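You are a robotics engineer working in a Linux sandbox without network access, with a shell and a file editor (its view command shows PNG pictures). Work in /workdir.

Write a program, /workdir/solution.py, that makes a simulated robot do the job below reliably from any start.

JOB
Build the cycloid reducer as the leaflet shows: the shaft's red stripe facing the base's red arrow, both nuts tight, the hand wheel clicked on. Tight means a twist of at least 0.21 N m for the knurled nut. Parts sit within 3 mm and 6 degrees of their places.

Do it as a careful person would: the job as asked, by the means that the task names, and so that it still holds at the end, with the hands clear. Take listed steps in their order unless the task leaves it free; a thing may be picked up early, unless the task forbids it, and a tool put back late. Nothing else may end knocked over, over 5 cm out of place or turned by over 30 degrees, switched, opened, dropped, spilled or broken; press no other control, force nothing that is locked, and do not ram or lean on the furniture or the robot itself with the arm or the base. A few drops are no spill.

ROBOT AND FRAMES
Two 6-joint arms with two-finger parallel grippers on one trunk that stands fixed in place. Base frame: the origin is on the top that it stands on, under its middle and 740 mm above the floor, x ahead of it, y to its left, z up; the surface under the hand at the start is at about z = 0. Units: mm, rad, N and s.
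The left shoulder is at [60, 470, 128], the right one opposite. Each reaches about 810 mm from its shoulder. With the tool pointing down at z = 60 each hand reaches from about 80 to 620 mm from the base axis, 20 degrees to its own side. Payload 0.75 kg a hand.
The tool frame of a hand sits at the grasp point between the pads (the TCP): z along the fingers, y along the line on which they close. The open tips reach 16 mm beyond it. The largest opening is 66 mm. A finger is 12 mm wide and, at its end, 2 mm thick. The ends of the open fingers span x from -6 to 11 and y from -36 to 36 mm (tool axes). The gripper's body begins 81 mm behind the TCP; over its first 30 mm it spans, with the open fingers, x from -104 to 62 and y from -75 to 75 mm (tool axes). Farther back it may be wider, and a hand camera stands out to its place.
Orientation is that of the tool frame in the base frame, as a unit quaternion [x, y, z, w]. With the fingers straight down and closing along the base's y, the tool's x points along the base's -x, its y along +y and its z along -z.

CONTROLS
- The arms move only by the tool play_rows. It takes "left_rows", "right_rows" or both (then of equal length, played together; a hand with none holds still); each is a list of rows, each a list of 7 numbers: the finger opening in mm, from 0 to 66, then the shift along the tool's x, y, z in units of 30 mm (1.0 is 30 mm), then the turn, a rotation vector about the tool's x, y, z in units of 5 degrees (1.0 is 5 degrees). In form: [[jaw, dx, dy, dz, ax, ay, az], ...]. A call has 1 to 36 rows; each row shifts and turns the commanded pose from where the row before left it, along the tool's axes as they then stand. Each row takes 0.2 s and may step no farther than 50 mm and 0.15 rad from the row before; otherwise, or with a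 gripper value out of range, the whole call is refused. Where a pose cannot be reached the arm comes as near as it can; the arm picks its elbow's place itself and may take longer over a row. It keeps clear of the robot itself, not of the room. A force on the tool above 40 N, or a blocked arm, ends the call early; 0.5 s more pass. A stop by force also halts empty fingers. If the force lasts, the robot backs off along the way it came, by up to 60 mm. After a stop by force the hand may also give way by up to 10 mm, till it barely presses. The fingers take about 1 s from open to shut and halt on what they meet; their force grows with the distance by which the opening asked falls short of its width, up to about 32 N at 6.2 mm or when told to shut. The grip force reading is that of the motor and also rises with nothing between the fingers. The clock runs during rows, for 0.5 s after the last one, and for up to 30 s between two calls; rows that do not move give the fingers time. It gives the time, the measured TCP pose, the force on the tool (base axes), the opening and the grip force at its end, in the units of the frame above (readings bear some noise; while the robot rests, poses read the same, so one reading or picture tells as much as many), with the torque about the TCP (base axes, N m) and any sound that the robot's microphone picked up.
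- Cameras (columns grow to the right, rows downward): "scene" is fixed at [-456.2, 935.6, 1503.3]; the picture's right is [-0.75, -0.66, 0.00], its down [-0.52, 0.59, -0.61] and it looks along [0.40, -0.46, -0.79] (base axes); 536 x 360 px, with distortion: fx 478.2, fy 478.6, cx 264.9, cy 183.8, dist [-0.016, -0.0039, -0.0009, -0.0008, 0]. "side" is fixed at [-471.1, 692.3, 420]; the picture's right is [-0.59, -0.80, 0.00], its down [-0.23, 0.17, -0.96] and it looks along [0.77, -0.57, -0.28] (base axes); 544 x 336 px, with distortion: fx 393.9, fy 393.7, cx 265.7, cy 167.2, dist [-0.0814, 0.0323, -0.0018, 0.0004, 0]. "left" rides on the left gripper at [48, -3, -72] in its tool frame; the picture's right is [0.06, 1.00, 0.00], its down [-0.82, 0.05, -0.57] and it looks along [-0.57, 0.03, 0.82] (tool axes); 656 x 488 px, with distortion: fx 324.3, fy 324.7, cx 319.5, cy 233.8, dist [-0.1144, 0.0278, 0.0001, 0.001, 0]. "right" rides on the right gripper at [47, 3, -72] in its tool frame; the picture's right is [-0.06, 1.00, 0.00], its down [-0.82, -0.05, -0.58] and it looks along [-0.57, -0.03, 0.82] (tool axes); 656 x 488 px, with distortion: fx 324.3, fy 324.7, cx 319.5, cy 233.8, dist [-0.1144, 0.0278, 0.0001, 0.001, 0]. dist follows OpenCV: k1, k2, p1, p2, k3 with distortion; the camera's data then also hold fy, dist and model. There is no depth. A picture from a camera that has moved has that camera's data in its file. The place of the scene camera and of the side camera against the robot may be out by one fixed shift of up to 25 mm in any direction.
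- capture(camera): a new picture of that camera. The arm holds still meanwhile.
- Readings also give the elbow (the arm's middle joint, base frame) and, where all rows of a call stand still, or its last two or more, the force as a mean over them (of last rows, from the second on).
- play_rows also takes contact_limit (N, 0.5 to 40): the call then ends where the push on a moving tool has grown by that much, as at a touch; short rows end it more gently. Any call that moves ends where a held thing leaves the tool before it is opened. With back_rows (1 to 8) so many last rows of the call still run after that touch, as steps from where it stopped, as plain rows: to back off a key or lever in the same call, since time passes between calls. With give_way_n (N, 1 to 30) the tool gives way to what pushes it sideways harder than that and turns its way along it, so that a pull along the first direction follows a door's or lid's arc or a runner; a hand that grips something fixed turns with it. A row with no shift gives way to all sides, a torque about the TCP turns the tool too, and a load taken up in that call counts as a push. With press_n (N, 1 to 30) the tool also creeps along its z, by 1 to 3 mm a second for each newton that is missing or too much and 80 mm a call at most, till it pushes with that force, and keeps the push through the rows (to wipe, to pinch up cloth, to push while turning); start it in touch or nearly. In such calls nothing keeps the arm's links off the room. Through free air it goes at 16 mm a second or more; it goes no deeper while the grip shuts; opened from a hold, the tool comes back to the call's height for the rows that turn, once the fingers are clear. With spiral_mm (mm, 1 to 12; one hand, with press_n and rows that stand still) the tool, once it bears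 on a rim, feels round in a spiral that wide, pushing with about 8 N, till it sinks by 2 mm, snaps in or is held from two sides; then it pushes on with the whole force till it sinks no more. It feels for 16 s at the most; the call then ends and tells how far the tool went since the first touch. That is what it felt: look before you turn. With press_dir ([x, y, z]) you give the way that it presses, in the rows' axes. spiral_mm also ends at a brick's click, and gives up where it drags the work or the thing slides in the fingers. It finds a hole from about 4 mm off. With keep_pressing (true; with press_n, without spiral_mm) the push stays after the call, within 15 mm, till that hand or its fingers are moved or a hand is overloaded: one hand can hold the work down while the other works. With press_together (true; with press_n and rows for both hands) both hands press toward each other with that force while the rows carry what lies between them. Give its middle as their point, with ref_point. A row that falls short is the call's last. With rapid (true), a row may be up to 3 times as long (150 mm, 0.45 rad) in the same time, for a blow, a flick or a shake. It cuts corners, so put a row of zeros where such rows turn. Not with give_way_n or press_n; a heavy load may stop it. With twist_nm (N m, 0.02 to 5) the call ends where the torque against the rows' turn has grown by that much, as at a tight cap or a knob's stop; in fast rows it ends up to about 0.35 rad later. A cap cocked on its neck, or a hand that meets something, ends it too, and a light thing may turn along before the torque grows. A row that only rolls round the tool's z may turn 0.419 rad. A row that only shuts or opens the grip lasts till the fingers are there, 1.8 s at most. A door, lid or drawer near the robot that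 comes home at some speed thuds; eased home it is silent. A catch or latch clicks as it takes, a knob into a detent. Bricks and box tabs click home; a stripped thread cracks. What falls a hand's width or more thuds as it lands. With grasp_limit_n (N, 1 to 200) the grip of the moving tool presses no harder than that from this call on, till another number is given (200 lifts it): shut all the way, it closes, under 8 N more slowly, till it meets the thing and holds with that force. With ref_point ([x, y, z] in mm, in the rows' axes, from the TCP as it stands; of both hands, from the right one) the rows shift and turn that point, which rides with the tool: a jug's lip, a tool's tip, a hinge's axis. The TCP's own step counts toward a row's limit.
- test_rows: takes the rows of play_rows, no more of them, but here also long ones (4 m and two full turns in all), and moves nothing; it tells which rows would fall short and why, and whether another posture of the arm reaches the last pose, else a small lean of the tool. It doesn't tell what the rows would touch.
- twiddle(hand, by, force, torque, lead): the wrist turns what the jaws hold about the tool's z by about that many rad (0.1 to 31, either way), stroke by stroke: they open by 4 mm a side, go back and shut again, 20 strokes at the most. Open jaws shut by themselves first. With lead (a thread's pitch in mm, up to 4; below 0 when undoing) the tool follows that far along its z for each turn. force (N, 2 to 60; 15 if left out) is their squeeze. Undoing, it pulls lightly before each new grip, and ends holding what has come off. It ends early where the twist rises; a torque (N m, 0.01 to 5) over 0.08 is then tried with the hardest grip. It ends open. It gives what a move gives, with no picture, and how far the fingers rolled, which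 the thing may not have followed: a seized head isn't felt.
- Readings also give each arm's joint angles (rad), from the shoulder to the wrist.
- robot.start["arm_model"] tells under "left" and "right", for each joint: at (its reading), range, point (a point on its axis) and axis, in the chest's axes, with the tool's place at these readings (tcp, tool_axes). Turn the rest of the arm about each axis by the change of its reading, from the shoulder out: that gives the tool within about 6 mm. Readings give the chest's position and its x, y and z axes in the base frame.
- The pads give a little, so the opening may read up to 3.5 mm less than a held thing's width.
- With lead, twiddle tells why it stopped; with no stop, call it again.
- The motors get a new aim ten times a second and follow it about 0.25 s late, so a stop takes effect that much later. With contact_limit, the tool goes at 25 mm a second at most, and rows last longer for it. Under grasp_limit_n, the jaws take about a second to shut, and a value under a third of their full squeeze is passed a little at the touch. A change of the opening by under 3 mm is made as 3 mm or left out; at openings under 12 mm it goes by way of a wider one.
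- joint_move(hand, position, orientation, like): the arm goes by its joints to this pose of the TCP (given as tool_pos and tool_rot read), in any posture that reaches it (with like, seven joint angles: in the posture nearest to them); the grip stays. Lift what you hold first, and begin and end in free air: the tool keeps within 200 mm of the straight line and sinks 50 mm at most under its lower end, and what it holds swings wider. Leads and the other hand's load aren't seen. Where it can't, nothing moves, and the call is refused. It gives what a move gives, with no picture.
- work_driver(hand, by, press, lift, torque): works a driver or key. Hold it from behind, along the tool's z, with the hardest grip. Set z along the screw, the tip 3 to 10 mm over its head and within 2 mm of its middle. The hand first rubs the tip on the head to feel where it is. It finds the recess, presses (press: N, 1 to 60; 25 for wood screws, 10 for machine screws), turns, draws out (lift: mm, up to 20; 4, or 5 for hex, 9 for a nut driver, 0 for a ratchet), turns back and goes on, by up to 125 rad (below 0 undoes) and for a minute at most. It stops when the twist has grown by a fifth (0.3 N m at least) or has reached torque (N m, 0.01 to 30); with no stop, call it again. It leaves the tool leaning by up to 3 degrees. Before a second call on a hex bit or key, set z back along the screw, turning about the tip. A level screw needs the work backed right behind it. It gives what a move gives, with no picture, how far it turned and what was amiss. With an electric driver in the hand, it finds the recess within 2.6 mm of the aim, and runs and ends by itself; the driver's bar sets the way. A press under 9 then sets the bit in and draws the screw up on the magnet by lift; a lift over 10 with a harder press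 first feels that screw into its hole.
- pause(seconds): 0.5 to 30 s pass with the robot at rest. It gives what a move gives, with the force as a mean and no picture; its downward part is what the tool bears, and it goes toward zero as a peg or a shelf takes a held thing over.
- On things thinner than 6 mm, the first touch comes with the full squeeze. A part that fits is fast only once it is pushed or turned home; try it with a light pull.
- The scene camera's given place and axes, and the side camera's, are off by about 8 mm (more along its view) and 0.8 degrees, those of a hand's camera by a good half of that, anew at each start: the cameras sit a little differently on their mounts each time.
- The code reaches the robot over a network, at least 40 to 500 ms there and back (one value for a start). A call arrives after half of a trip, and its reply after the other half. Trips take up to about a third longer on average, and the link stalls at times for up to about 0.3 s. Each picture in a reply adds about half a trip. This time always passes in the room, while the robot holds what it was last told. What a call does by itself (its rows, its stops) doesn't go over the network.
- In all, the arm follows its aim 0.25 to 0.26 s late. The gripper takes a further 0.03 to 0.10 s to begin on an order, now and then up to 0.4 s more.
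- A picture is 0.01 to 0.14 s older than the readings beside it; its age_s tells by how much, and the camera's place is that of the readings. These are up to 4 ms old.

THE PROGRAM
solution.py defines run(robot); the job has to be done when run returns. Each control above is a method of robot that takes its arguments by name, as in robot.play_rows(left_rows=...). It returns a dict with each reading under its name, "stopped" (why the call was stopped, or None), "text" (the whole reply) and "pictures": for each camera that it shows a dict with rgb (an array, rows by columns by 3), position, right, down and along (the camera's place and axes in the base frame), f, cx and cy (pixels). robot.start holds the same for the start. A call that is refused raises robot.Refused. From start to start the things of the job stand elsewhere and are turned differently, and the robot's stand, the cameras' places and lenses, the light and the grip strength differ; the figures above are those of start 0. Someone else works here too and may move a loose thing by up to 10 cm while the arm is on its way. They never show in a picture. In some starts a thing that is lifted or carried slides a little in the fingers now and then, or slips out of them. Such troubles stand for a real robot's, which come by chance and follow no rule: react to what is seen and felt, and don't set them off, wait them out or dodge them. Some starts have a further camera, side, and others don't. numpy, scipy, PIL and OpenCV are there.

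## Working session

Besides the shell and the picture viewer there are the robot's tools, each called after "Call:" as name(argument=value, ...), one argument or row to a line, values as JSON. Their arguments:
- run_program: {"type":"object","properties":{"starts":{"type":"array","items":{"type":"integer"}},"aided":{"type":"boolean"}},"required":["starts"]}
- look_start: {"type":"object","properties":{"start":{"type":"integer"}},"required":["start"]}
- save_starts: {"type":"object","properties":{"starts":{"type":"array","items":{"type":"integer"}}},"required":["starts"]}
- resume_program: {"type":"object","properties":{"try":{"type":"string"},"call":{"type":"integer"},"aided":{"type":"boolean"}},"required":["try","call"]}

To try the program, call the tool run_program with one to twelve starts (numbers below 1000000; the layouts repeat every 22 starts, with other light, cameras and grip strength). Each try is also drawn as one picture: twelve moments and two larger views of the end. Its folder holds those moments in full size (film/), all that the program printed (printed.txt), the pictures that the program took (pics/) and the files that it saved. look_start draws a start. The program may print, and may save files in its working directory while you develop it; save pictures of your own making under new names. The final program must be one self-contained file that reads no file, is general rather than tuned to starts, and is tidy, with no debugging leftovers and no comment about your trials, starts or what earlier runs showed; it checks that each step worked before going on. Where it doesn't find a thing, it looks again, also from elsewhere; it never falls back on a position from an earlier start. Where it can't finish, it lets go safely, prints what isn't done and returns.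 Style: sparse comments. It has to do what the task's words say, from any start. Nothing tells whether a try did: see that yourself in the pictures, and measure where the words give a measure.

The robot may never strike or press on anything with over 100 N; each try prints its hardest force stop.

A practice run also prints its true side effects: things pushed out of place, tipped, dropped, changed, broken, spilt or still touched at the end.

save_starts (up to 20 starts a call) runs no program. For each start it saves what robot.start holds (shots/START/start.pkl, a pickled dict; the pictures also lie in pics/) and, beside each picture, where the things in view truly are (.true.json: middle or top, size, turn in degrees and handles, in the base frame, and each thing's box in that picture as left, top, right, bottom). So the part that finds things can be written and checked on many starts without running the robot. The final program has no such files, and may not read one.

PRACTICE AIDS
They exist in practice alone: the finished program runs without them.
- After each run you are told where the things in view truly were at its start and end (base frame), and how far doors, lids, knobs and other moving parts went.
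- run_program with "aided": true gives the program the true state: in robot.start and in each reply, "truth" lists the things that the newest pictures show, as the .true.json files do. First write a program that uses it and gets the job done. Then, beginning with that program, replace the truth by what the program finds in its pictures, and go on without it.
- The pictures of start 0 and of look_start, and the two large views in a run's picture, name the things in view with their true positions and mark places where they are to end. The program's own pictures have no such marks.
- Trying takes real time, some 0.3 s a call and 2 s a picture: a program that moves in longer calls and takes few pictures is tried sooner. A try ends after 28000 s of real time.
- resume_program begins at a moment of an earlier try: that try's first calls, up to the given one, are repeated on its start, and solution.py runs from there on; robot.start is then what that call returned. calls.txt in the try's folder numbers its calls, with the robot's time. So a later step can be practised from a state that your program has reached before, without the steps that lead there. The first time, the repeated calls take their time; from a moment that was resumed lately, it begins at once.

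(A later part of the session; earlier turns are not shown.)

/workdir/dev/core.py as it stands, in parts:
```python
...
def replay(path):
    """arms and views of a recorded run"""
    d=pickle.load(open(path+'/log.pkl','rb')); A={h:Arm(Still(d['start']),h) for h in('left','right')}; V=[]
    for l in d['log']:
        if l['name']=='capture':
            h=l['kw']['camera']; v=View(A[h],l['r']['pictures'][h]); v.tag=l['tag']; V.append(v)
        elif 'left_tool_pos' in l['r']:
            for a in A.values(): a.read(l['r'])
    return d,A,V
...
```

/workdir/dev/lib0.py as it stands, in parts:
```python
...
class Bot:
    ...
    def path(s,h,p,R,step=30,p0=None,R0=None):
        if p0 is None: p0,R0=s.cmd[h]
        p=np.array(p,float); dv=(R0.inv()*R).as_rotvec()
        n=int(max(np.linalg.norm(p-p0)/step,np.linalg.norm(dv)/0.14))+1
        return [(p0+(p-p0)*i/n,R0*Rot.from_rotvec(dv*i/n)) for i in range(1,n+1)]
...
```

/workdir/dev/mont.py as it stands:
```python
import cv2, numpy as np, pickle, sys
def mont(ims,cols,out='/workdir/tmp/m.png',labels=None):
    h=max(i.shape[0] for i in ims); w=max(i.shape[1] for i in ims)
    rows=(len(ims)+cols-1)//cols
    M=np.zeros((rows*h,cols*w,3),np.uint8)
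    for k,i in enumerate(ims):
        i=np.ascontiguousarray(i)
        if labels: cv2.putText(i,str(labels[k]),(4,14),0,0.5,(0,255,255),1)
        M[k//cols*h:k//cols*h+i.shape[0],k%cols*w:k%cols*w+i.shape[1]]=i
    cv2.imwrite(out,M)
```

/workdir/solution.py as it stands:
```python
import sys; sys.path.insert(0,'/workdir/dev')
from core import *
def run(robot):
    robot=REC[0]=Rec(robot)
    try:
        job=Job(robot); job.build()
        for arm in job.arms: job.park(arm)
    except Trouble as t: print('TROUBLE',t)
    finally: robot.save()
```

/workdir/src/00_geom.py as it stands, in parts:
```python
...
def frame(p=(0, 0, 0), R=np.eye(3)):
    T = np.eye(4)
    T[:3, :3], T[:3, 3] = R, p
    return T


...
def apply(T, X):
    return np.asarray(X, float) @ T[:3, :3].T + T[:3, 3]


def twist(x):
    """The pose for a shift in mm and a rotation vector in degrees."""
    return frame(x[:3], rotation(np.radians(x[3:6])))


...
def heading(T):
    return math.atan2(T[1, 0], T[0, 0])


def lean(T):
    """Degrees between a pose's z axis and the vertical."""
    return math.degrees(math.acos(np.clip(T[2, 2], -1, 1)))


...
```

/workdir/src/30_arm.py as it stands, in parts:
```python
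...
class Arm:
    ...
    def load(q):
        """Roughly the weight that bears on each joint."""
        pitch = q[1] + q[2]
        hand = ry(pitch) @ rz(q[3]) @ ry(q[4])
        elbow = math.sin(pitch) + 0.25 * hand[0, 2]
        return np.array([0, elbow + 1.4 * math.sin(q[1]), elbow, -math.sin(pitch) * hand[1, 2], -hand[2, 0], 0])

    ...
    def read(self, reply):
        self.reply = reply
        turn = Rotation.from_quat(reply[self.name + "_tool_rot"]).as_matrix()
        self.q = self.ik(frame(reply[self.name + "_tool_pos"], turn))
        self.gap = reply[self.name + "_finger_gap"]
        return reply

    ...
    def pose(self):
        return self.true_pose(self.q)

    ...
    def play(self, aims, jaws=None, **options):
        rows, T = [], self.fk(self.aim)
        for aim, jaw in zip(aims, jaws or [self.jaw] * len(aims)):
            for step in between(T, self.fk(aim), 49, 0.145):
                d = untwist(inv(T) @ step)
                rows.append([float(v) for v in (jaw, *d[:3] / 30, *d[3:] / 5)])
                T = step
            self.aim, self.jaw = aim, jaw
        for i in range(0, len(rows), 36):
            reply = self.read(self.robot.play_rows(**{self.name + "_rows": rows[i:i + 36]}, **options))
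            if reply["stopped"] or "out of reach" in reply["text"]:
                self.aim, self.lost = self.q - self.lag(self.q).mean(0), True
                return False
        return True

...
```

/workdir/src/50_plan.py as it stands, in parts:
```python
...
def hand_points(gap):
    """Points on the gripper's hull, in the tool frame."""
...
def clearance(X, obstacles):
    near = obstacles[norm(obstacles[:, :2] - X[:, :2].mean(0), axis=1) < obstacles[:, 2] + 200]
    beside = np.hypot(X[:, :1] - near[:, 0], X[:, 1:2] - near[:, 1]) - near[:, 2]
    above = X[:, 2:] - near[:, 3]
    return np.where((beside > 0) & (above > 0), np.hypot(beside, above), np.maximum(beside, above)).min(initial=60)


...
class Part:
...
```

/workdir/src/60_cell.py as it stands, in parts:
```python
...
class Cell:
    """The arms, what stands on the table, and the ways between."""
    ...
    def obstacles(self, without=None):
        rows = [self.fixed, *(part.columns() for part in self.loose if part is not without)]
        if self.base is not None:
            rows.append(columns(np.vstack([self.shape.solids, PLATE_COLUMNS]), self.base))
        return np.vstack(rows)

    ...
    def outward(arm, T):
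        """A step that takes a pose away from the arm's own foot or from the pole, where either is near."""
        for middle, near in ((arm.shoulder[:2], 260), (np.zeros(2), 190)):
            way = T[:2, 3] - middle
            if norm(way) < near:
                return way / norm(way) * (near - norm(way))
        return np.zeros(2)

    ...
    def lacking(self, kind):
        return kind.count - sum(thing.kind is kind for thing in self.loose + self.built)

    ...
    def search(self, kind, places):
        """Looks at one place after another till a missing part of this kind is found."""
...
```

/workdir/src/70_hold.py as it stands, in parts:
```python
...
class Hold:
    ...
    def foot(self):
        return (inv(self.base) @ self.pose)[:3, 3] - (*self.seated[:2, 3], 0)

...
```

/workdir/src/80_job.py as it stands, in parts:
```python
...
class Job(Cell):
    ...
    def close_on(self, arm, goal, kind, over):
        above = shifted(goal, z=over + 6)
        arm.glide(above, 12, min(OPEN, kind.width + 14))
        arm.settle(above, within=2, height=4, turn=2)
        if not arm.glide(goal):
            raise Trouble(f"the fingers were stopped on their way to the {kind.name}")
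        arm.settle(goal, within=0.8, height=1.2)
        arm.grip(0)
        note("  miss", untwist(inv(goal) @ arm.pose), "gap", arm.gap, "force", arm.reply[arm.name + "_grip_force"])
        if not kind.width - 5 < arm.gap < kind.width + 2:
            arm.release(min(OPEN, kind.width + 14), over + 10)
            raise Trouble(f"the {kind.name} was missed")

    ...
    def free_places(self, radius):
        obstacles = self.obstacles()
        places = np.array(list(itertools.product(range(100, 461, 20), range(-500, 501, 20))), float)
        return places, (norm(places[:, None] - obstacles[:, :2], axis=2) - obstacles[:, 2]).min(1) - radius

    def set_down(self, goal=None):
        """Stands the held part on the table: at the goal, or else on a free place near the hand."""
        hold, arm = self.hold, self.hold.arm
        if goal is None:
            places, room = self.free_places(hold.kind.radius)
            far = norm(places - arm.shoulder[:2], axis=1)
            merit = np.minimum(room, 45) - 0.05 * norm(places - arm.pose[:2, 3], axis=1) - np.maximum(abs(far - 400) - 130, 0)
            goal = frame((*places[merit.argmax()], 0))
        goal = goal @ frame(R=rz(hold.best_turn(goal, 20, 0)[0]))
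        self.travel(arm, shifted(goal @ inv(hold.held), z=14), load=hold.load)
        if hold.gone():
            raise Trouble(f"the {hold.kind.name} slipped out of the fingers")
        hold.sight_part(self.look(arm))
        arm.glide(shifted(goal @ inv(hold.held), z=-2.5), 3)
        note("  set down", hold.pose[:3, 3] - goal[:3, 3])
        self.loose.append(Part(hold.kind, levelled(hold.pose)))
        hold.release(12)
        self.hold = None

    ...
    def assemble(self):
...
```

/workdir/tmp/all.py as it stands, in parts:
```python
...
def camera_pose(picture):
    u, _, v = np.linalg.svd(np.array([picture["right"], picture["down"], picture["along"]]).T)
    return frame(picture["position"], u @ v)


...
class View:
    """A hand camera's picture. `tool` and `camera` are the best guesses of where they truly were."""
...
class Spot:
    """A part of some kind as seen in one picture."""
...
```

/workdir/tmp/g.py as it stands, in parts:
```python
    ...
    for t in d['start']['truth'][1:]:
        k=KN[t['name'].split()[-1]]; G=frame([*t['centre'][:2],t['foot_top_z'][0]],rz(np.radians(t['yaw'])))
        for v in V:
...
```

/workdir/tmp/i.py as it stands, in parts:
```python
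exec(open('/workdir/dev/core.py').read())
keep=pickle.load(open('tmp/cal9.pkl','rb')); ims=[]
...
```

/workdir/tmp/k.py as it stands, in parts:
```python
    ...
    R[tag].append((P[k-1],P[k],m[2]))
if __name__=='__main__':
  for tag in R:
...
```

```bash
cd /workdir; cat > dev/dry.py <<'E'
"""offline dry run: exact kinematics, stubbed vision"""
import sys,json,os
exec(open('/workdir/dev/core.py').read())
NAMES={'ball bearing':BEARING,'cam shaft':SHAFT,'brass roller':ROLLER,'cam bush':BUSH,'lobed disc':DISC,'spacer tube':TUBE,'bridge bar':BAR,'flanged guide':GUIDE}
class Fake:
    class Refused(Exception): pass
    def __init__(s,start):
        s.start=start; s.t=0; s.n=0; s.pics=0; s.width=0; s.bad=[]
    def attach(s,arms):
        s.A={a.name:a for a in arms}; s.q={a.name:a.q.copy() for a in arms}; s.cmd={a.name:a.fk(a.q) for a in arms}; s.gap={a.name:66. for a in arms}
    def reply(s,text=''):
        s.n+=1; r=dict(stopped=None,text=text)
        for h,a in s.A.items():
            T=a.fk(s.q[h]); r.update({h+'_tool_pos':T[:3,3].tolist(),h+'_tool_rot':Rotation.from_matrix(T[:3,:3]).as_quat().tolist(),h+'_finger_gap':s.gap[h],h+'_force':[0,0,0],h+'_grip_force':20,h+'_wrist_torque':[0,0,0]})
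        return r
    def to(s,h,T):
        a=s.A[h]; aim=a.ik(T); lag=a.lag(aim)-a.drag
        if norm(a.fk(aim)[:3,3]-T[:3,3])>2 or abs(aim[5])>3.05 or abs(aim[5]-s.q[h][5])>1 or aim[4]>2.199 or abs(aim[3])>3.05 or aim[2]>3.1: s.bad.append((s.n,h,aim.round(2))); return False
        s.cmd[h]=T; s.q[h]=np.clip(s.q[h],aim+lag[0],aim+lag[1]); return True
    def play_rows(s,left_rows=None,right_rows=None,**kw):
        h='left' if left_rows else 'right'; rows=left_rows or right_rows; assert 0<len(rows)<=36; s.t+=0.75
        for r in rows:
            assert 0<=r[0]<=66 and norm(r[1:4])*30<=50 and np.radians(norm(r[4:])*5)<=0.15,r
            s.t+=0.2; s.gap[h]=max(r[0],s.width-0.9) if r[0]==0 else r[0]
            if not s.to(h,s.cmd[h]@twist(np.r_[np.array(r[1:4])*30,np.array(r[4:])*5])): return s.reply('out of reach')
            X=apply(s.A[h].fk(s.q[h]),hand_points(s.gap[h])); c=clearance(X,JOB[0].obstacles())
            if c<-2.5 and JOB[0].base is not None and JOB[0].loose: s.bad.append((s.n,'hit',round(c,1),s.cmd[h][:3,3].round(),TAG[0]))
        r=s.reply('click' if TAG[0].startswith('  foot') and JOB[0].hold and JOB[0].hold.kind is WHEEL and JOB[0].hold.foot()[2]<96 else ''); r['sound']='click'; return r
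    def joint_move(s,hand,position,orientation): s.t+=1; s.to(hand,frame(position,Rotation.from_quat(orientation).as_matrix())); return s.reply()
    def twiddle(s,hand,**kw): s.t+=30; s.gap[hand]=36; r=s.reply('tight'); r['stopped']='tight'; return r
    def pause(s,seconds): s.t+=seconds; return s.reply()
    def capture(s,camera):
        s.n+=1; s.pics+=1; a=s.A[camera]; T=a.fk(s.q[camera])@a.listed_mount; p=dict(s.start['pictures'][camera]); p.update(position=T[:3,3],right=T[:3,0],down=T[:3,1],along=T[:3,2]); return dict(pictures={camera:p})
JOB=[None]; TAG=['']; LOG=[]
def note(*a): TAG[0]=' '.join(map(str,a)); LOG.append(TAG[0])
def dump_job(j): pass
def _init(self,arm,picture): self.arm=arm; self.gap=arm.gap; self.q=arm.ik(camera_pose(picture)@inv(arm.listed_mount)); self.lens=arm.lens
View.__init__=_init; View.hide_fingers=lambda s:s; View.hide=lambda s,*a:None; Arm.check_mount=lambda s,v:None
View.fit=lambda s,shape,guess,*a,**k:Fit(guess,np.zeros(6),0.9,100,np.eye(6)); 
def _search(s,shape,guess,*a,**k):
    if shape is SHAFT_END and ERR: return Fit(guess@frame(R=rz(ERR.pop())),np.zeros(6),0.9,100)
    return Fit(guess,np.zeros(6),0.9,100,np.eye(6))
View.search=_search; ERR=[]
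def spot_parts(view,kinds,near=None,within=130): return [Spot(p.kind,p.pose,1,view) for p in JOB[0].loose if p.kind in kinds and (near is None or norm(p.at-near)<within)]
_close=Job.close_on
def close_on(self,arm,goal,kind,*a,**k): self.robot.width=kind.width; return _close(self,arm,goal,kind,*a,**k)
Job.close_on=close_on
def layout(n):
    if os.path.exists('/workdir/tmp/layouts.pkl'):
        L=pickle.load(open('/workdir/tmp/layouts.pkl','rb'))
        if n in L: return L[n]
    T=max((json.load(open(f))['things'] for f in glob.glob(f'/workdir/shots/{n}/pics/*.true.json')),key=len); parts=[]
    for t in T:
        P=frame((*t['centre'][:2],t['foot_top_z'][0]),rz(math.radians(t['yaw'])))
        if t['name']=='reducer base': base=P@frame((0,6,0))
        elif t['name'] in NAMES: parts.append((NAMES[t['name']].name,P))
    return base,parts,np.zeros((0,4))
def dry(n):
    start=pickle.load(open(f'/workdir/shots/{n}/start.pkl','rb')); r=Fake(start); job=JOB[0]=Job(r); r.attach(job.arms); LOG.clear(); ERR[:]=[0.2,0.2]
    job.base,parts,leaf=layout(n); K={k.name:k for k in KINDS}; job.loose=[Part(K[k],P) for k,P in parts]; job.fixed=np.vstack([job.fixed,leaf])
    for k in KINDS[:-1]:
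        while job.lacking(k):
            places,room=job.free_places(k.radius); job.loose.append(Part(k,frame((*places[(np.minimum(room,50)+np.random.rand(len(room))).argmax()],0))))
    t=time.time()
    try: job.assemble(); res='ok'
    except Trouble as e: res=f'FAIL {e}'
    bad={}
    for b in r.bad: bad.setdefault(b[0],b)
    print(n,res,f'calls {r.n} pics {r.pics} sim {r.t:.0f} cpu {time.time()-t:.0f}','relays',sum(l.startswith('  set down') for l in LOG),'tilted',sum(l.startswith('pick') and not re.search(r' -?0\.\] off',l) for l in LOG),[l[:70] for l in LOG if l.startswith('TROUBLE')],flush=True)
    for b in list(bad.values())[:5]: print('    ',*[str(x)[:60] for x in b])
if __name__=='__main__':
    for n in sys.argv[1:]: np.random.seed(0); dry(int(n))
    if len(sys.argv)==2: open('/workdir/tmp/dry.txt','w').write('\n'.join(LOG))
E
time python3 dev/dry.py 19 2>&1 | tail -20
```

```text
19 ok calls 339 pics 92 sim 723 cpu 26 relays 1 tilted 1 []
real	0m27.379s
user	0m27.102s
sys	0m0.137s
```

```bash
cd /workdir; export OMP_NUM_THREADS=1 OPENBLAS_NUM_THREADS=1; (python3 dev/dry.py 0 1 2 3 4 5 6 7 8 9 10 > tmp/d1.txt 2>&1 & python3 dev/dry.py 11 12 13 14 15 16 17 18 20 21 > tmp/d2.txt 2>&1; wait); cat tmp/d1.txt tmp/d2.txt | cut -c1-260
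```

```text
0 ok calls 319 pics 90 sim 665 cpu 35 relays 0 tilted 2 []
1 ok calls 409 pics 107 sim 875 cpu 24 relays 8 tilted 1 []
2 ok calls 333 pics 92 sim 713 cpu 25 relays 1 tilted 1 []
3 ok calls 325 pics 90 sim 700 cpu 25 relays 0 tilted 5 []
4 ok calls 377 pics 101 sim 788 cpu 26 relays 5 tilted 5 []
5 ok calls 334 pics 92 sim 708 cpu 19 relays 1 tilted 5 []
6 ok calls 337 pics 94 sim 698 cpu 18 relays 2 tilted 5 []
7 ok calls 346 pics 95 sim 723 cpu 25 relays 2 tilted 7 []
8 ok calls 318 pics 90 sim 659 cpu 24 relays 0 tilted 0 []
     215 hit -10.4 [-31. 116. 313.]   miss [-0.   -0.01 -0.    0.   -0.   -0.  ] gap 17.1 force 
9 ok calls 347 pics 94 sim 710 cpu 31 relays 2 tilted 7 []
10 ok calls 329 pics 92 sim 674 cpu 25 relays 1 tilted 7 []
11 ok calls 333 pics 92 sim 702 cpu 30 relays 1 tilted 8 []
12 ok calls 333 pics 92 sim 729 cpu 33 relays 1 tilted 1 []
13 ok calls 330 pics 92 sim 669 cpu 25 relays 1 tilted 6 []
14 ok calls 317 pics 90 sim 654 cpu 26 relays 0 tilted 7 []
15 ok calls 329 pics 92 sim 695 cpu 25 relays 1 tilted 4 []
16 ok calls 322 pics 90 sim 677 cpu 26 relays 0 tilted 2 []
17 ok calls 371 pics 99 sim 806 cpu 29 relays 4 tilted 8 []
18 ok calls 333 pics 92 sim 734 cpu 26 relays 1 tilted 6 []
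20 ok calls 352 pics 97 sim 733 cpu 21 relays 3 tilted 4 []
     70 hit -2.9 [ 323. -124.   86.]   foot [-0.  -0.  29.5] [0, 0, 0]
21 ok calls 354 pics 97 sim 752 cpu 25 relays 3 tilted 6 []
```

```bash
cd /workdir; cat > tmp/o.py <<'E'
import sys
src=open('/workdir/dev/dry.py').read().split("if __name__")[0]; exec(src)
_r=Cell.route
def route(self,arm,goal,load=None):
    P=_r(self,arm,goal,load); hull=hand_points(arm.jaw); hull=hull if load is None else np.vstack([hull,load]); ob=self.obstacles()
    c=[clearance(apply(T,hull),ob) for T in P]
    if max(T[2,3] for T in P)>262 and goal[2,3]<230 and arm.pose[2,3]<230: print(arm.name,'from',arm.pose[:3,3],round(math.degrees(heading(arm.pose))),round(180-lean(arm.pose)),'to',goal[:3,3],round(math.degrees(heading(goal))),np.round(c),[int(T[2,3]) for T in P])
    return P
Cell.route=route
np.random.seed(0); dry(int(sys.argv[1]))
for i,l in enumerate(LOG):
    if l.startswith('pick') or 'lined' in l: print(l[:45].replace('\n',''),end=' ; ')
E
python3 tmp/o.py 8 | cut -c1-900; python3 tmp/o.py 20 | cut -c1-700
```

```text
left from [-44.79 141.1   49.  ] 75 0 to [186.5 -52.4 151. ] -120 [ 10.  10.  10.  10.  10.  10.  10.  10.  10.  10.  10.  10.  10.  10.   5.  -1. -10. -11. -11.   1.  -3. -11. -11. -11. -11.  -5.  13.   9.  17.  29.  38.  48.  60.  60.  60.  60.  60.  60.  60.
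  60.  60.  60.  60.  60.  60.  53.  34.  15.] [68, 88, 108, 128, 148, 168, 188, 208, 228, 248, 268, 288, 308, 308, 308, 308, 308, 308, 308, 308, 308, 308, 308, 308, 308, 308, 308, 308, 308, 308, 308, 308, 308, 308, 308, 308, 308, 308, 308, 308, 288, 268, 249, 229, 209, 190, 170, 151]
8 ok calls 318 pics 90 sim 659 cpu 24 relays 0 tilted 0 []
     215 hit -10.4 [-31. 116. 313.]   miss [-0.   -0.01 -0.    0.   -0.   -0.  ] gap 17.1 force 
pick bearing left [300.   0.] off [0. 0. 0.]  ;   lined up [ 0.   0.  22.5] cost 9.0 ; pick shaft left [15.  0.] off [0. 0. 0.] scor ;   lined up [ 0.01 -0.02 35.  ] cost 0.4 ; pick roller right [60.  0.] off [0. 0. 0.] sc ;   lined up [-0.   0.  52.5] cost 3.0 ; pick roller right [30.  0.] off [0. 0. 0.] sc ;   lined up [-0.  -0.  52.5] cost 3.0 ; pick roller left [270.   0.] off [0. 0. 0.] s ;   lined up [ 0.   0.  52.5] cost 3.0 ; pick roller right [75.  0.] off [0. 0. 0.] sc ;   lined up [-0.    0.   52.51] cost 3.0 ; pick roller right [60.  0.] off [0. 0. 0.] sc ;   lined up [ 0.    0.   52.51] cost 3.1 ; pick roller right [75.  0.] off [0. 0. 0.] sc ;   lined up [ 0.    0.   52.51] cost 3.1 ; pick roller right [45.  0.] off [0. 0. 0.] sc ;   lined up [-0.    0.   52.51] cost 3.2 ; pick roller left [300.   0.] off [0. 0. 0.] s ;   lined up [ 0.  -0.  52.5] cost 3.2 ; pick bush left 
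20 ok calls 352 pics 97 sim 733 cpu 20 relays 3 tilted 4 []
     70 hit -2.9 [ 323. -124.   86.]   foot [-0.  -0.  29.5] [0, 0, 0]
pick bearing right [30.  0.] off [0. 0. 0.] s ;   lined up [-0.   0.  22.5] cost 9.0 ; pick shaft right [270.   0.] off [0. 0. 0.] s ;   lined up [-0.03 -0.05 35.  ] cost 0.2 ; pick roller right [15.  0.] off [0. 0. 0.] sc ;   lined up [-0.   -0.   52.51] cost 3.0 ; pick roller right [75.  0.] off [0. 0. 0.] sc ;   lined up [-0.  -0.  52.5] cost 3.0 ; pick roller right [45.  0.] off [0. 0. 0.] sc ;   lined up [-0.  -0.  52.5] cost 3.1 ; pick roller right [0. 0.] off [0. 0. 0.] scor ;   lined up [-0.  -0.  52.5] cost 3.0 ; pick roller right [15.  0.] off [0. 0. 0.] sc ;   lined up [-0.   -0.01 52.5 ] cost 3.0 ; pick roller right [0. 0.] off [0. 0. 0.] scor ;   lined up [-0.   -0.01 52.5 ] cos
```

```bash
cd /workdir; sed -i 's/(np.zeros(2), 190))/(np.zeros(2), 240))/' src/60_cell.py; export OMP_NUM_THREADS=1 OPENBLAS_NUM_THREADS=1; python3 tmp/o.py 8 | cut -c1-300 | head -3
python3 - <<'E'
p='/workdir/solution.py'; s=open(p).read()
open(p,'w').write("import os; os.environ['OMP_NUM_THREADS']=os.environ['OPENBLAS_NUM_THREADS']='1'\n"+s)
E
df -h /workdir | tail -1; du -sh runs/010_start19; free -g | head -2
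```

```text
left from [-44.79 141.1   49.  ] 75 0 to [186.5 -52.4 151. ] -120 [ 10.  10.  10.  10.  10.  10.  10.  10.  10.  10.  10.  10.  10.  10.   5.  -1. -10. -11. -11.   1.  -3. -11. -11. -11. -11.  -5.  13.   9.  17.  29.  38.  48.  60.  60.  60.  60.  60.  60.  60.
  60.  60.  60.  60.  60.  60.  53.  34.  15.] [68, 88, 108, 128, 148, 168, 188, 208, 228, 248, 268, 288, 308, 308, 308, 308, 308, 308, 308, 308, 308, 308, 308, 308, 308, 308, 308, 308, 308, 308, 308, 308, 308, 308, 308, 308, 308, 308, 308, 308, 288, 268, 249, 229, 209, 190, 170, 151]
8 ok calls 318 pics 90 sim 660 cpu 25 relays 0 tilted 0 []
/dev/vda        252G  2.6G   79G   4% /
56M	runs/010_start19
               total        used        free      shared  buff/cache   available
Mem:               3           0           3           0           0           3
```

Call:
run_program(
  starts=[44,49,52,57,61,65],
  aided=true,
)

```text
start 44: the program ran to its end; ended at 664 s after 252 calls; force stops 0; side effects: none; picture: runs/013_start44/film.png
truly, at the start (base frame, mm): reducer base middle [245.0, 75.0, 44.0], turned -87.0 degrees; ball bearing middle [317.0, 386.0, 9.0], turned 80.0 degrees; cam shaft middle [56.0, 114.0, 44.0], turned -124.0 degrees; brass roller middle [139.0, -97.0, 9.0], turned 129.0 degrees; brass roller middle [316.0, -300.0, 9.0], turned 64.0 degrees; brass roller middle [378.0, 63.0, 9.0], turned 167.0 degrees; brass roller middle [368.0, 4.0, 9.0], turned 36.0 degrees; brass roller middle [396.0, -192.0, 9.0], turned -10.0 degrees; brass roller middle [300.0, -362.0, 9.0], turned 3.0 degrees; brass roller middle [258.0, -61.0, 9.0], turned -60.0 degrees; brass roller middle [75.0, -175.0, 9.0], turned -21.0 degrees; cam bush middle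 [125.0, 282.0, 12.0], turned -38.0 degrees; lobed disc middle [319.0, 482.0, 12.0], turned -30.0 degrees; spacer tube middle [82.0, 200.0, 24.0], turned -163.0 degrees; spacer tube middle [401.0, 583.0, 24.0], turned 25.0 degrees; bridge bar middle [340.0, -160.0, 17.0], turned -90.0 degrees
truly, at the end (base frame, mm): reducer base middle [245.0, 75.0, 44.0], turned -87.0 degrees; ball bearing middle [252.0, 75.0, 23.0], turned 43.0 degrees; cam shaft middle [56.0, 114.0, 44.0], turned -124.0 degrees; brass roller middle [139.0, -97.0, 9.0], turned 129.0 degrees; brass roller middle [316.0, -300.0, 9.0], turned 64.0 degrees; brass roller middle [378.0, 63.0, 9.0], turned 167.0 degrees; brass roller middle [368.0, 4.0, 9.0], turned 36.0 degrees; brass roller middle [396.0, -192.0, 9.0], turned -10.0 degrees; brass roller middle [300.0, -362.0, 9.0], turned 3.0 degrees; brass roller middle [258.0, -61.0, 9.0], turned -60.0 degrees; brass roller middle [75.0, -175.0, 9.0], turned -21.0 degrees; cam bush middle [125.0, 282.0, 12.0], turned -38.0 degrees; lobed disc middle [319.0, 482.0, 12.0], turned -30.0 degrees; spacer tube middle [82.0, 200.0, 24.0], turned -163.0 degrees; spacer tube middle [401.0, 583.0, 24.0], turned 25.0 degrees; bridge bar middle [340.0, -160.0, 17.0], turned -90.0 degrees
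TROUBLE no shaft was found

start 49: the program ran to its end; ended at 1394 s after 650 calls; force stops 0; side effects: none; picture: runs/013_start49/film.png
truly, at the start (base frame, mm): reducer base middle [232.0, -76.0, 44.0], turned 95.0 degrees; ball bearing middle [62.0, 299.0, 9.0], turned -86.0 degrees; cam shaft middle [372.0, 168.0, 44.0], turned -73.0 degrees; brass roller middle [390.0, -224.0, 9.0], turned 174.0 degrees; brass roller middle [281.0, 124.0, 9.0], turned 165.0 degrees; brass roller middle [192.0, -223.0, 9.0], turned -65.0 degrees; brass roller middle [273.0, -383.0, 9.0], turned 149.0 degrees; brass roller middle [419.0, -110.0, 9.0], turned 83.0 degrees; brass roller middle [154.0, -326.0, 9.0], turned -67.0 degrees; brass roller middle [187.0, -415.0, 9.0], turned 51.0 degrees; brass roller middle [273.0, -279.0, 9.0], turned -158.0 degrees; cam bush middle [254.0, 65.0, 12.0], turned -178.0 degrees; lobed disc middle [80.0, 174.0, 12.0], turned -156.0 degrees; spacer tube middle [398.0, -75.0, 24.0], turned -4.0 degrees; spacer tube middle [448.0, 413.0, 24.0], turned -180.0 degrees; bridge bar middle [340.0, -310.0, 17.0], turned -90.0 degrees
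truly, at the end (base frame, mm): reducer base middle [231.0, -76.0, 44.0], turned 95.0 degrees; cam shaft middle [228.0, -77.0, 60.0], turned 95.0 degrees; brass roller middle [188.0, -44.0, 41.0], turned -124.0 degrees; brass roller middle [221.0, -27.0, 41.0], turned 155.0 degrees; brass roller middle [193.0, -115.0, 41.0], turned -63.0 degrees; brass roller middle [176.0, -81.0, 41.0], turned 168.0 degrees; brass roller middle [229.0, -127.0, 41.0], turned 43.0 degrees; brass roller middle [276.0, -73.0, 41.0], turned -81.0 degrees; brass roller middle [264.0, -109.0, 41.0], turned 54.0 degrees; brass roller middle [258.0, -38.0, 41.0], turned -138.0 degrees; cam bush middle [229.0, -77.0, 47.0], turned -37.0 degrees; lobed disc middle [229.0, -78.0, 47.0], turned -160.0 degrees; spacer tube middle [232.0, -156.0, 38.0], turned 17.0 degrees; spacer tube middle [219.0, 3.0, 38.0], turned 125.0 degrees; bridge bar middle [226.0, -77.0, 67.0], turned -86.0 degrees; flanged guide middle [225.0, -77.0, 73.0], turned -87.0 degrees

start 52: the program ran to its end; ended at 1304 s after 591 calls; force stops 0; side effects: none; picture: runs/013_start52/film.png
truly, at the start (base frame, mm): reducer base middle [179.0, 25.0, 44.0], turned -90.0 degrees; ball bearing middle [346.0, 49.0, 9.0], turned -28.0 degrees; cam shaft middle [361.0, 118.0, 44.0], turned 70.0 degrees; brass roller middle [64.0, -77.0, 9.0], turned -128.0 degrees; brass roller middle [132.0, -207.0, 9.0], turned -129.0 degrees; brass roller middle [324.0, -13.0, 9.0], turned -60.0 degrees; brass roller middle [407.0, -141.0, 9.0], turned 12.0 degrees; brass roller middle [123.0, -250.0, 9.0], turned -80.0 degrees; brass roller middle [186.0, -269.0, 9.0], turned -120.0 degrees; brass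 roller middle [361.0, -292.0, 9.0], turned 86.0 degrees; brass roller middle [233.0, -156.0, 9.0], turned -92.0 degrees; cam bush middle [129.0, 259.0, 12.0], turned 57.0 degrees; lobed disc middle [237.0, 369.0, 12.0], turned 9.0 degrees; spacer tube middle [190.0, 166.0, 24.0], turned -60.0 degrees; spacer tube middle [-44.0, 144.0, 24.0], turned 135.0 degrees; bridge bar middle [290.0, -210.0, 17.0], turned -90.0 degrees
truly, at the end (base frame, mm): reducer base middle [179.0, 25.0, 44.0], turned -90.0 degrees; ball bearing middle [186.0, 25.0, 23.0], turned -25.0 degrees; cam shaft middle [183.0, 25.0, 60.0], turned -87.0 degrees; brass roller middle [236.0, 25.0, 41.0], turned -156.0 degrees; brass roller middle [221.0, 61.0, 41.0], turned -99.0 degrees; brass roller middle [150.0, -11.0, 41.0], turned 40.0 degrees; brass roller middle [221.0, -11.0, 41.0], turned -53.0 degrees; brass roller middle [135.0, 25.0, 41.0], turned -47.0 degrees; brass roller middle [150.0, 60.0, 41.0], turned 136.0 degrees; brass roller middle [186.0, -25.0, 41.0], turned -81.0 degrees; cam bush middle [183.0, 25.0, 47.0], turned 70.0 degrees; lobed disc middle [184.0, 26.0, 47.0], turned -38.0 degrees; spacer tube middle [185.0, 105.0, 38.0], turned -60.0 degrees; spacer tube middle [186.0, -55.0, 38.0], turned -44.0 degrees; bridge bar middle [186.0, 25.0, 67.0], turned -90.0 degrees; flanged guide middle [186.0, 25.0, 73.0], turned -20.0 degrees
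TROUBLE no nut was found

start 57: the program ran to its end; ended at 824 s after 421 calls; force stops 0; side effects: none; picture: runs/013_start57/film.png
truly, at the start (base frame, mm): reducer base middle [272.0, 94.0, 44.0], turned -97.0 degrees; ball bearing middle [269.0, 266.0, 9.0], turned 21.0 degrees; cam shaft middle [55.0, 212.0, 44.0], turned 0.0 degrees; brass roller middle [138.0, 173.0, 9.0], turned 131.0 degrees; brass roller middle [286.0, -265.0, 9.0], turned 86.0 degrees; brass roller middle [311.0, -300.0, 9.0], turned 80.0 degrees; brass roller middle [402.0, -128.0, 9.0], turned 72.0 degrees; brass roller middle [434.0, -94.0, 9.0], turned 108.0 degrees; brass roller middle [192.0, -45.0, 9.0], turned 166.0 degrees; brass roller middle [149.0, -142.0, 9.0], turned 36.0 degrees; brass roller middle [277.0, -39.0, 9.0], turned -71.0 degrees; cam bush middle [153.0, 282.0, 12.0], turned 62.0 degrees; lobed disc middle [282.0, 377.0, 12.0], turned -171.0 degrees; spacer tube middle [337.0, 469.0, 24.0], turned -153.0 degrees; spacer tube middle [429.0, 351.0, 24.0], turned 56.0 degrees; bridge bar middle [340.0, -160.0, 17.0], turned -90.0 degrees
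truly, at the end (base frame, mm): reducer base middle [272.0, 94.0, 44.0], turned -97.0 degrees; ball bearing middle [277.0, 94.0, 23.0], turned 15.0 degrees; cam shaft middle [274.0, 94.0, 60.0], turned -97.0 degrees; brass roller middle [247.0, 133.0, 41.0], turned 137.0 degrees; brass roller middle [238.0, 63.0, 41.0], turned 109.0 degrees; brass roller middle [228.0, 100.0, 41.0], turned -76.0 degrees; brass roller middle [271.0, 44.0, 41.0], turned 90.0 degrees; brass roller middle [317.0, 124.0, 41.0], turned -133.0 degrees; brass roller middle [327.0, 87.0, 41.0], turned -170.0 degrees; brass roller middle [308.0, 54.0, 41.0], turned 43.0 degrees; brass roller middle [284.0, 143.0, 41.0], turned -18.0 degrees; cam bush middle [274.0, 94.0, 47.0], turned 70.0 degrees; lobed disc middle [274.0, 92.0, 47.0], turned 160.0 degrees; spacer tube middle [288.0, 173.0, 38.0], turned 140.0 degrees; spacer tube middle [267.0, 14.0, 38.0], turned 6.0 degrees; bridge bar middle [340.0, -160.0, 17.0], turned -90.0 degrees
TROUBLE there is no way to bring the bar to its place

start 61: the program ran to its end; ended at 1441 s after 605 calls; force stops 0; side effects: none; picture: runs/013_start61/film.png
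truly, at the start (base frame, mm): reducer base middle [283.0, -124.0, 44.0], turned -95.0 degrees; ball bearing middle [143.0, 24.0, 9.0], turned -121.0 degrees; cam shaft middle [424.0, 265.0, 44.0], turned 114.0 degrees; brass roller middle [86.0, -13.0, 9.0], turned -178.0 degrees; brass roller middle [385.0, -256.0, 9.0], turned -120.0 degrees; brass roller middle [405.0, -133.0, 9.0], turned -41.0 degrees; brass roller middle [409.0, -206.0, 9.0], turned 66.0 degrees; brass roller middle [116.0, -278.0, 9.0], turned 0.0 degrees; brass roller middle [262.0, -502.0, 9.0], turned 69.0 degrees; brass roller middle [59.0, -346.0, 9.0], turned 130.0 degrees; brass roller middle [270.0, -465.0, 9.0], turned -148.0 degrees; cam bush middle [512.0, 159.0, 12.0], turned 10.0 degrees; lobed disc middle [309.0, 176.0, 12.0], turned -146.0 degrees; spacer tube middle [144.0, 163.0, 24.0], turned 61.0 degrees; spacer tube middle [98.0, 102.0, 24.0], turned -96.0 degrees; bridge bar middle [340.0, -360.0, 17.0], turned -90.0 degrees
truly, at the end (base frame, mm): reducer base middle [283.0, -125.0, 44.0], turned -95.0 degrees; ball bearing middle [289.0, -125.0, 23.0], turned -139.0 degrees; cam shaft middle [286.0, -125.0, 60.0], turned -96.0 degrees; brass roller middle [257.0, -87.0, 41.0], turned -169.0 degrees; brass roller middle [285.0, -175.0, 41.0], turned -94.0 degrees; brass roller middle [293.0, -75.0, 41.0], turned -14.0 degrees; brass roller middle [327.0, -93.0, 41.0], turned 92.0 degrees; brass roller middle [339.0, -130.0, 41.0], turned -35.0 degrees; brass roller middle [251.0, -158.0, 41.0], turned 138.0 degrees; brass roller middle [322.0, -163.0, 41.0], turned 37.0 degrees; brass roller middle [240.0, -121.0, 41.0], turned -122.0 degrees; cam bush middle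 [286.0, -125.0, 47.0], turned -114.0 degrees; lobed disc middle [286.0, -124.0, 47.0], turned 7.0 degrees; spacer tube middle [296.0, -45.0, 38.0], turned 71.0 degrees; spacer tube middle [282.0, -205.0, 38.0], turned -136.0 degrees; bridge bar middle [289.0, -126.0, 67.0], turned -95.0 degrees

start 65: the program ran to its end; ended at 911 s after 488 calls; force stops 0; side effects: none; picture: runs/013_start65/film.png
truly, at the start (base frame, mm): reducer base middle [316.0, -99.0, 44.0], turned -56.0 degrees; ball bearing middle [114.0, -237.0, 9.0], turned -86.0 degrees; cam shaft middle [370.0, 168.0, 44.0], turned 1.0 degrees; brass roller middle [210.0, -488.0, 9.0], turned -11.0 degrees; brass roller middle [252.0, -411.0, 9.0], turned -92.0 degrees; brass roller middle [277.0, -533.0, 9.0], turned -167.0 degrees; brass roller middle [468.0, -132.0, 9.0], turned 111.0 degrees; brass roller middle [176.0, -218.0, 9.0], turned 26.0 degrees; brass roller middle [436.0, -478.0, 9.0], turned -106.0 degrees; brass roller middle [262.0, -279.0, 9.0], turned -40.0 degrees; brass roller middle [480.0, -372.0, 9.0], turned -131.0 degrees; cam bush middle [173.0, 132.0, 12.0], turned 142.0 degrees; lobed disc middle [227.0, 386.0, 12.0], turned 115.0 degrees; spacer tube middle [280.0, 51.0, 24.0], turned 80.0 degrees; spacer tube middle [248.0, 176.0, 24.0], turned 42.0 degrees; bridge bar middle [340.0, -360.0, 17.0], turned -90.0 degrees
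truly, at the end (base frame, mm): reducer base middle [316.0, -99.0, 44.0], turned -56.0 degrees; ball bearing middle [321.0, -96.0, 23.0], turned -100.0 degrees; cam shaft middle [318.0, -97.0, 60.0], turned -56.0 degrees; brass roller middle [370.0, -106.0, 41.0], turned 4.0 degrees; brass roller middle [349.0, -137.0, 41.0], turned 2.0 degrees; brass roller middle [311.0, -145.0, 41.0], turned -115.0 degrees; brass roller middle [293.0, -54.0, 41.0], turned 157.0 degrees; brass roller middle [272.0, -86.0, 41.0], turned -25.0 degrees; brass roller middle [279.0, -124.0, 41.0], turned -42.0 degrees; brass roller middle [331.0, -47.0, 41.0], turned -20.0 degrees; brass roller middle [363.0, -68.0, 41.0], turned -68.0 degrees; cam bush middle [319.0, -97.0, 47.0], turned 124.0 degrees; lobed disc middle [320.0, -97.0, 47.0], turned -56.0 degrees; spacer tube middle [365.0, -163.0, 38.0], turned -45.0 degrees; spacer tube middle [276.0, -30.0, 38.0], turned 29.0 degrees; bridge bar middle [338.0, -360.0, 17.0], turned -93.0 degrees
TROUBLE there is no way to bring the bar to its place
```

```bash
cd /workdir; for s in 44 49 52 57 61 65; do echo "== $s"; grep -E "TROUBLE|BLOCKED|STOP|relay|again" runs/013_start$s/notes.txt | cut -c1-220; done; du -sh runs/013_*; python3 - <<'E'
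import pickle,glob
for p in sorted(glob.glob('/workdir/runs/013_*/log.pkl')):
    L=pickle.load(open(p,'rb'))['log']; print(p[-14:-8],len(L),round(L[0]['wall']%86400/60),round((L[-1]['wall']-L[0]['wall'])/60))
E
```

```text
== 44
[53]   BLOCKED at 19.5
[61]   BLOCKED at 19.5
[67]   BLOCKED at 19.5
[74]   BLOCKED at 19.5
[83] TROUBLE the bearing won't go in
[104]   BLOCKED at 19.5
[150] TROUBLE no shaft was found
[184] TROUBLE no shaft was found
[218] TROUBLE no shaft was found
[252] TROUBLE no shaft was found
== 49
[80] TROUBLE the shaft is not where it was
[402]   BLOCKED at 88
[472]   BLOCKED at 88
[483]   BLOCKED at 88
[495]   BLOCKED at 88
[526]   BLOCKED at 72
[537]   BLOCKED at 72
== 52
[225]   BLOCKED at 49.5
[231]   BLOCKED at 49.5
[303]   BLOCKED at 50
[314]   BLOCKED at 50
[326]   BLOCKED at 50
[497] TROUBLE no nut was found
[505] relay 23.42 1000.0 [320.  40.]
[509] TROUBLE the nut is not where it was
[557] TROUBLE no nut was found
[591] TROUBLE no nut was found
== 57
[151]   BLOCKED at 49.5
[160]   BLOCKED at 49.5
[197]   BLOCKED at 49.5
[207]   BLOCKED at 49.5
[213]   BLOCKED at 49.5
[223]   BLOCKED at 49.5
[230] TROUBLE the roller won't go in
[421] relay 1000.0 1000.0 False
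[421] TROUBLE there is no way to bring the bar to its place
[421] relay 1000.0 1000.0 False
[421] TROUBLE there is no way to bring the bar to its place
[421] relay 1000.0 1000.0 False
[421] TROUBLE there is no way to bring the bar to its place
[421] relay 1000.0 1000.0 False
[421] TROUBLE there is no way to bring the bar to its place
== 61
[67]   BLOCKED at 32
[218] TROUBLE the roller is not where it was
[237] relay 13.81 1000.0 [160. -60.]
[270]   BLOCKED at 49.5
[323] TROUBLE the disc can't be put in as it is held
[444] relay 14.29 30.01 [160. -20.]
[556] relay 0.23 1000.0 [160.  40.]
== 65
[34] TROUBLE the bearing is not where it was
[55]   BLOCKED at 19.5
[80] STOP time_s: 170.5 | left_force: [-2.3, 3.3, -2.4] | left_wrist_torque: [-0.25, -0.03, -0.06] | right_force: [2.2, -0.7, 2.5] | right_wrist_torque: [-0.01, 0.08, 0.01] | left joints allow a turn about the tool's z o
[80] TROUBLE the left arm was stopped on its way: stopped in row 5 (left hand): the held thing left the tool; the commanded pose is now the measured one
[408] STOP time_s: 723.9 | left_force: [0.3, -0.2, -0.4] | left_wrist_torque: [-0.01, -0.14, -0.01] | right_force: [5.0, 13.2, 3.9] | right_wrist_torque: [-0.24, 0.01, 0.0] | right joints allow a turn about the tool's z 
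[408] TROUBLE the right arm was stopped on its way: stopped in row 5 (right hand): the held thing left the tool; the commanded pose is now the measured one
[451] STOP time_s: 808.2 | left_force: [-0.4, 0.0, 0.3] | left_wrist_torque: [-0.02, 0.0, -0.02] | right_force: [2.7, 1.1, 2.7] | right_wrist_torque: [-0.23, 0.23, -0.01] | right joints allow a turn about the tool's z of
[451] TROUBLE the right arm was stopped on its way: stopped in row 5 (right hand): the held thing left the tool; the commanded pose is now the measured one
[488] relay 1000.0 1000.0 False
[488] TROUBLE there is no way to bring the bar to its place
[488] relay 1000.0 1000.0 False
[488] TROUBLE there is no way to bring the bar to its place
[488] relay 1000.0 1000.0 False
[488] TROUBLE there is no way to bring the bar to its place
136M	runs/013_start44
227M	runs/013_start49
235M	runs/013_start52
143M	runs/013_start57
182M	runs/013_start61
161M	runs/013_start65
tart44 252 97 21
tart49 650 97 81
tart52 591 97 71
tart57 421 97 40
tart61 605 97 77
tart65 488 97 43
```

```bash
cd /workdir; sed -n '/pick nut/,$p' runs/013_start49/notes.txt | grep -v "== state" | cut -c1-420 | head -120
```

```text
[549] pick nut right [345.   0.] off [ 0.16 -0.32  0.96] score 0.77
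[552]   miss [-0.77  0.22  0.37  0.13 -0.14  0.22] gap 26.2 force 25.8
[554]   held [ 0.43  0.07 -0.97 -0.11 -0.56  0.  ] 0.77 48
[554]   base [ 0.18 -0.27  1.    0.51 -0.47  0.14] 0.71 399
[554]   foot [ -1.76   1.12 102.09] [-3.0, -5.6, -3.9]
[562]   lined up [-0.11  0.27 91.06] cost 4.9
[564]   held [-0.04 -0.02  0.56 -0.04  4.08  0.  ] 0.69 49
[564]   base [ 1.84 -1.62  0.56 -0.54 -0.57 -0.64] 0.58 421
[564]   foot [-1.72 -1.56 92.18] [-1.2, -4.8, -4.2]
[571]   held [-0.08 -0.06  0.14  0.16  0.45  0.  ] 0.73 49
[571]   base [ 0.03  0.01  0.12  0.17 -0.13  0.08] 0.6 342
[571]   foot [ 0.6   0.52 83.53] [1.1, 0.7, -1.4]
[573]   first turn time_s: 1117.4 | left_force: [0.5, 0.2, -0.1] | left_wrist_torque: [0.01, -0.03, -0.03] | right_force: [1.7, 6.6, -0.9] | right_wrist_torque: [-0.12, 0.13, -0.01] | right joints allow a turn about the tool's z of: [0.349, -5.585]
[574]   held [-0.06  0.01 -0.09 -0.07  0.99  0.  ] 0.76 49
[574]   base [-0.24  0.62 -1.84 -0.12  0.55 -0.03] 0.67 162
[574]   foot [ 0.93  0.52 82.71] [1.7, 6.6, -0.9]
[575]   twiddle None time_s: 1188.9 | left_force: [-0.5, -0.5, -0.5] | left_mean force: [-0.09, 0.04, -0.05] | left_wrist_torque: [0.02, 0.01, -0.02] | right_force: [1.0, 1.3, 5.0] | right_mean force: [0.26, 2.61, 5.02] | right_wrist_torque: [-0.28, 0.27, 0.0] | fingers rolled: 2.827 | strokes: 4
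[576]   held [ 2.45 -1.66 15.86  0.29 -3.19  0.  ] 0.67 69
[576]   base [ 0.48 -0.    1.52  0.19 -0.42  0.03] 0.66 185
[576]   foot [ 0.14  1.09 79.54] [1.0, 1.3, 5.0]
[577]   twiddle the twist at the wrist rose to the torque asked for time_s: 1224.0 | left_force: [-0.5, -1.0, -1.2] | left_mean force: [0.0, -0.16, -0.08] | left_wrist_torque: [-0.01, 0.01, 0.01] | right_force: [-0.9, 0.1, 0.8] | right_mean force: [-0.31, 0.85, 0.57] | right_wrist_torque: [-0.15, 0.05, 0.01] | fingers rolled: 0.524 | strokes: 2 | stopped: the twist at the wrist rose to the torque asked for
[578]   held [-2.45  1.48  0.45  0.49  0.51  0.  ] 0.71 69
[578]   base [-0.13  0.38 -0.36 -0.68  0.29 -0.19] 0.66 164
[578]   foot [-0.02  0.54 79.34] [-0.9, 0.1, 0.8]
[584] pick nut right [30.  0.] off [-0.46 -1.36  1.4 ] score 0.87
[590]   miss [ 0.32  0.72 -0.32  0.08 -0.01  0.05] gap 26.0 force 25.8
[592]   held [ 0.85  0.02 -1.22 -0.12 -0.53  0.  ] 0.84 49
[592]   base [-0.64 -0.46  1.32 -0.08  0.06 -0.35] 0.66 244
[592]   foot [ 3.25  3.11 96.59] [1.8, 7.6, 0.0]
[595]   lined up [-0.04 -0.07 91.73] cost 3.4
[597]   held [ 0.01 -0.08  0.24 -0.02  0.27  0.  ] 0.8 49
[597]   base [ 2.06 -0.34 -0.55  0.58 -0.71 -0.11] 0.66 400
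[597]   foot [ 0.74  3.62 89.32] [-0.1, 2.0, -1.1]
[606]   held [-0.06 -0.01  0.01 -0.07 -0.87  0.  ] 0.78 49
[606]   base [-0.32  0.15 -0.2  -0.09  0.08 -0.01] 0.62 401
[606]   foot [ 0.53  1.29 82.06] [3.0, 10.9, 1.3]
[608]   first turn time_s: 1282.8 | left_force: [1.3, -0.3, -0.2] | left_wrist_torque: [-0.02, 0.04, 0.01] | right_force: [2.5, 8.6, -2.8] | right_wrist_torque: [-0.09, -0.09, 0.06] | right joints allow a turn about the tool's z of: [0.349, -5.585]
[609]   held [-0.02  0.07 -0.46  0.1  -0.52  0.  ] 0.82 49
[609]   base [ 0.98  0.4   0.86 -0.19  0.05 -0.  ] 0.56 462
[609]   foot [-0.61  1.4  77.82] [2.5, 8.6, -2.8]
[610]   twiddle the arm has no room for the strokes time_s: 1318.0 | left_force: [0.0, 0.4, 0.0] | left_wrist_torque: [0.03, 0.01, 0.03] | right_force: [-6.3, -8.2, -0.5] | right_wrist_torque: [0.37, -0.41, 0.0] | fingers rolled: 0.052 | strokes: 3 | stopped: the arm has no room for the strokes
[611]   held [-1.51  0.02  5.74  0.13 -1.19  0.  ] 0.61 49
[611]   base [ 0.2   0.25 -0.64  0.22 -0.57  0.14] 0.54 417
[611]   foot [-0.44  1.51 76.85] [-6.3, -8.2, -0.5]
[616]   shaft 0.26 [-0.21  0.17  0.37  0.    0.    0.26] 0.9 50 base 0.65
[619] pick wheel left [315.  10.] off [-0.62  0.01  0.67] score 0.62
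[625]   miss [-0.34 -0.42 -0.98  0.22 -0.07  0.09] gap 36.7 force 25.9
[627]   held [ 0.16  0.13  0.02 -0.23  0.52  0.  ] 0.51 72
[627]   base [-0.46 -0.57  1.03 -0.06  0.23 -0.37] 0.53 481
[627]   foot [  2.31   2.15 111.05] [5.1, -13.7, 3.1]
[635]   lined up [  1.42   1.22 104.  ] cost 2.3
[636]   press 100 True time_s: 1367.3 | left_force: [-4.3, 14.4, -7.1] | left_wrist_torque: [-0.43, -0.1, -0.01] | right_force: [0.4, 0.3, -0.8] | right_wrist_torque: [0.02, -0.09, 0.02] | left joints allow a turn about the tool's z of: [3.142, -2.793]
[637]   held [-0.03 -0.01  0.04  0.02 -0.25  0.  ] 0.45 71
[637]   base [-0.13 -0.31  0.59 -0.24  0.12  0.08] 0.5 488
[637]   foot [ 1.1   0.97 97.75] [-4.3, 14.4, -7.1]
[638]   press 94 True time_s: 1370.1 | left_force: [-0.5, 3.6, -4.9] | left_wrist_torque: [-0.41, -0.11, 0.03] | right_force: [-0.3, -0.7, 0.2] | right_wrist_torque: [-0.01, -0.07, 0.06] | left joints allow a turn about the tool's z of: [3.142, -2.793]
[639]   held [ 0.43 -0.   -1.11 -0.08  0.92  0.  ] 0.51 74
[639]   base [ 0.31  0.22 -0.51  0.01  0.09  0.02] 0.53 486
[639]   foot [-0.12  0.9  89.83] [-0.5, 3.6, -4.9]
[640]   press 88 True time_s: 1372.8 | left_force: [-6.2, 19.8, -7.1] | left_wrist_torque: [-0.43, -0.02, 0.03] | right_force: [-1.3, 0.2, -0.1] | right_wrist_torque: [0.01, -0.1, 0.05] | left joints allow a turn about the tool's z of: [3.142, -2.793]
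[641]   held [-0.02 -0.    0.02 -0.11  0.03  0.  ] 0.51 74
[641]   base [-0.74 -0.47  1.09  0.04  0.14  0.05] 0.52 478
[641]   foot [ 0.89  0.67 90.55] [-6.2, 19.8, -7.1]
[642]   press 82 True time_s: 1375.9 | left_force: [0.4, -0.9, 1.1] | left_wrist_torque: [0.18, 0.09, -0.02] | right_force: [-1.3, 0.0, -0.5] | right_wrist_torque: [0.01, -0.09, 0.04] | left joints allow a turn about the tool's z of: [3.142, -2.793]
[643]   held [ 0.08  0.06 -0.05  0.12  3.34  0.  ] 0.52 77
[643]   base [ 0.4   0.01 -1.02 -0.01 -0.29  0.01] 0.5 478
[643]   foot [ 0.13  0.63 89.75] [0.4, -0.9, 1.1]
[644]   press 76 True time_s: 1379.3 | left_force: [-3.9, 13.0, 2.1] | left_wrist_torque: [-0.16, 0.0, -0.06] | right_force: [-1.1, -0.4, -0.7] | right_wrist_torque: [0.0, -0.04, 0.02] | left joints allow a turn about the tool's z of: [3.142, -2.793]
[645]   held [-0.14 -0.04  0.18 -0.05  0.3   0.  ] 0.48 77
[645]   base [ 0.23  0.05 -0.06  0.05 -0.16  0.03] 0.5 476
[645]   foot [-1.09  0.3  90.69] [-3.9, 13.0, 2.1]
[646]   press 70 True time_s: 1383.1 | left_force: [1.7, -5.8, 11.8] | left_wrist_torque: [-0.06, -0.01, 0.01] | right_force: [-1.4, -0.3, -0.7] | right_wrist_torque: [0.0, -0.05, 0.04] | left joints allow a turn about the tool's z of: [3.142, -2.793]
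[647]   held [-0.31 -0.01  0.49  0.04  5.44  0.  ] 0.56 78
[647]   base [ 0.08  0.57  0.6   0.67 -0.72  0.39] 0.49 477
[647]   foot [-1.38  0.42 89.89] [1.7, -5.8, 11.8]
```

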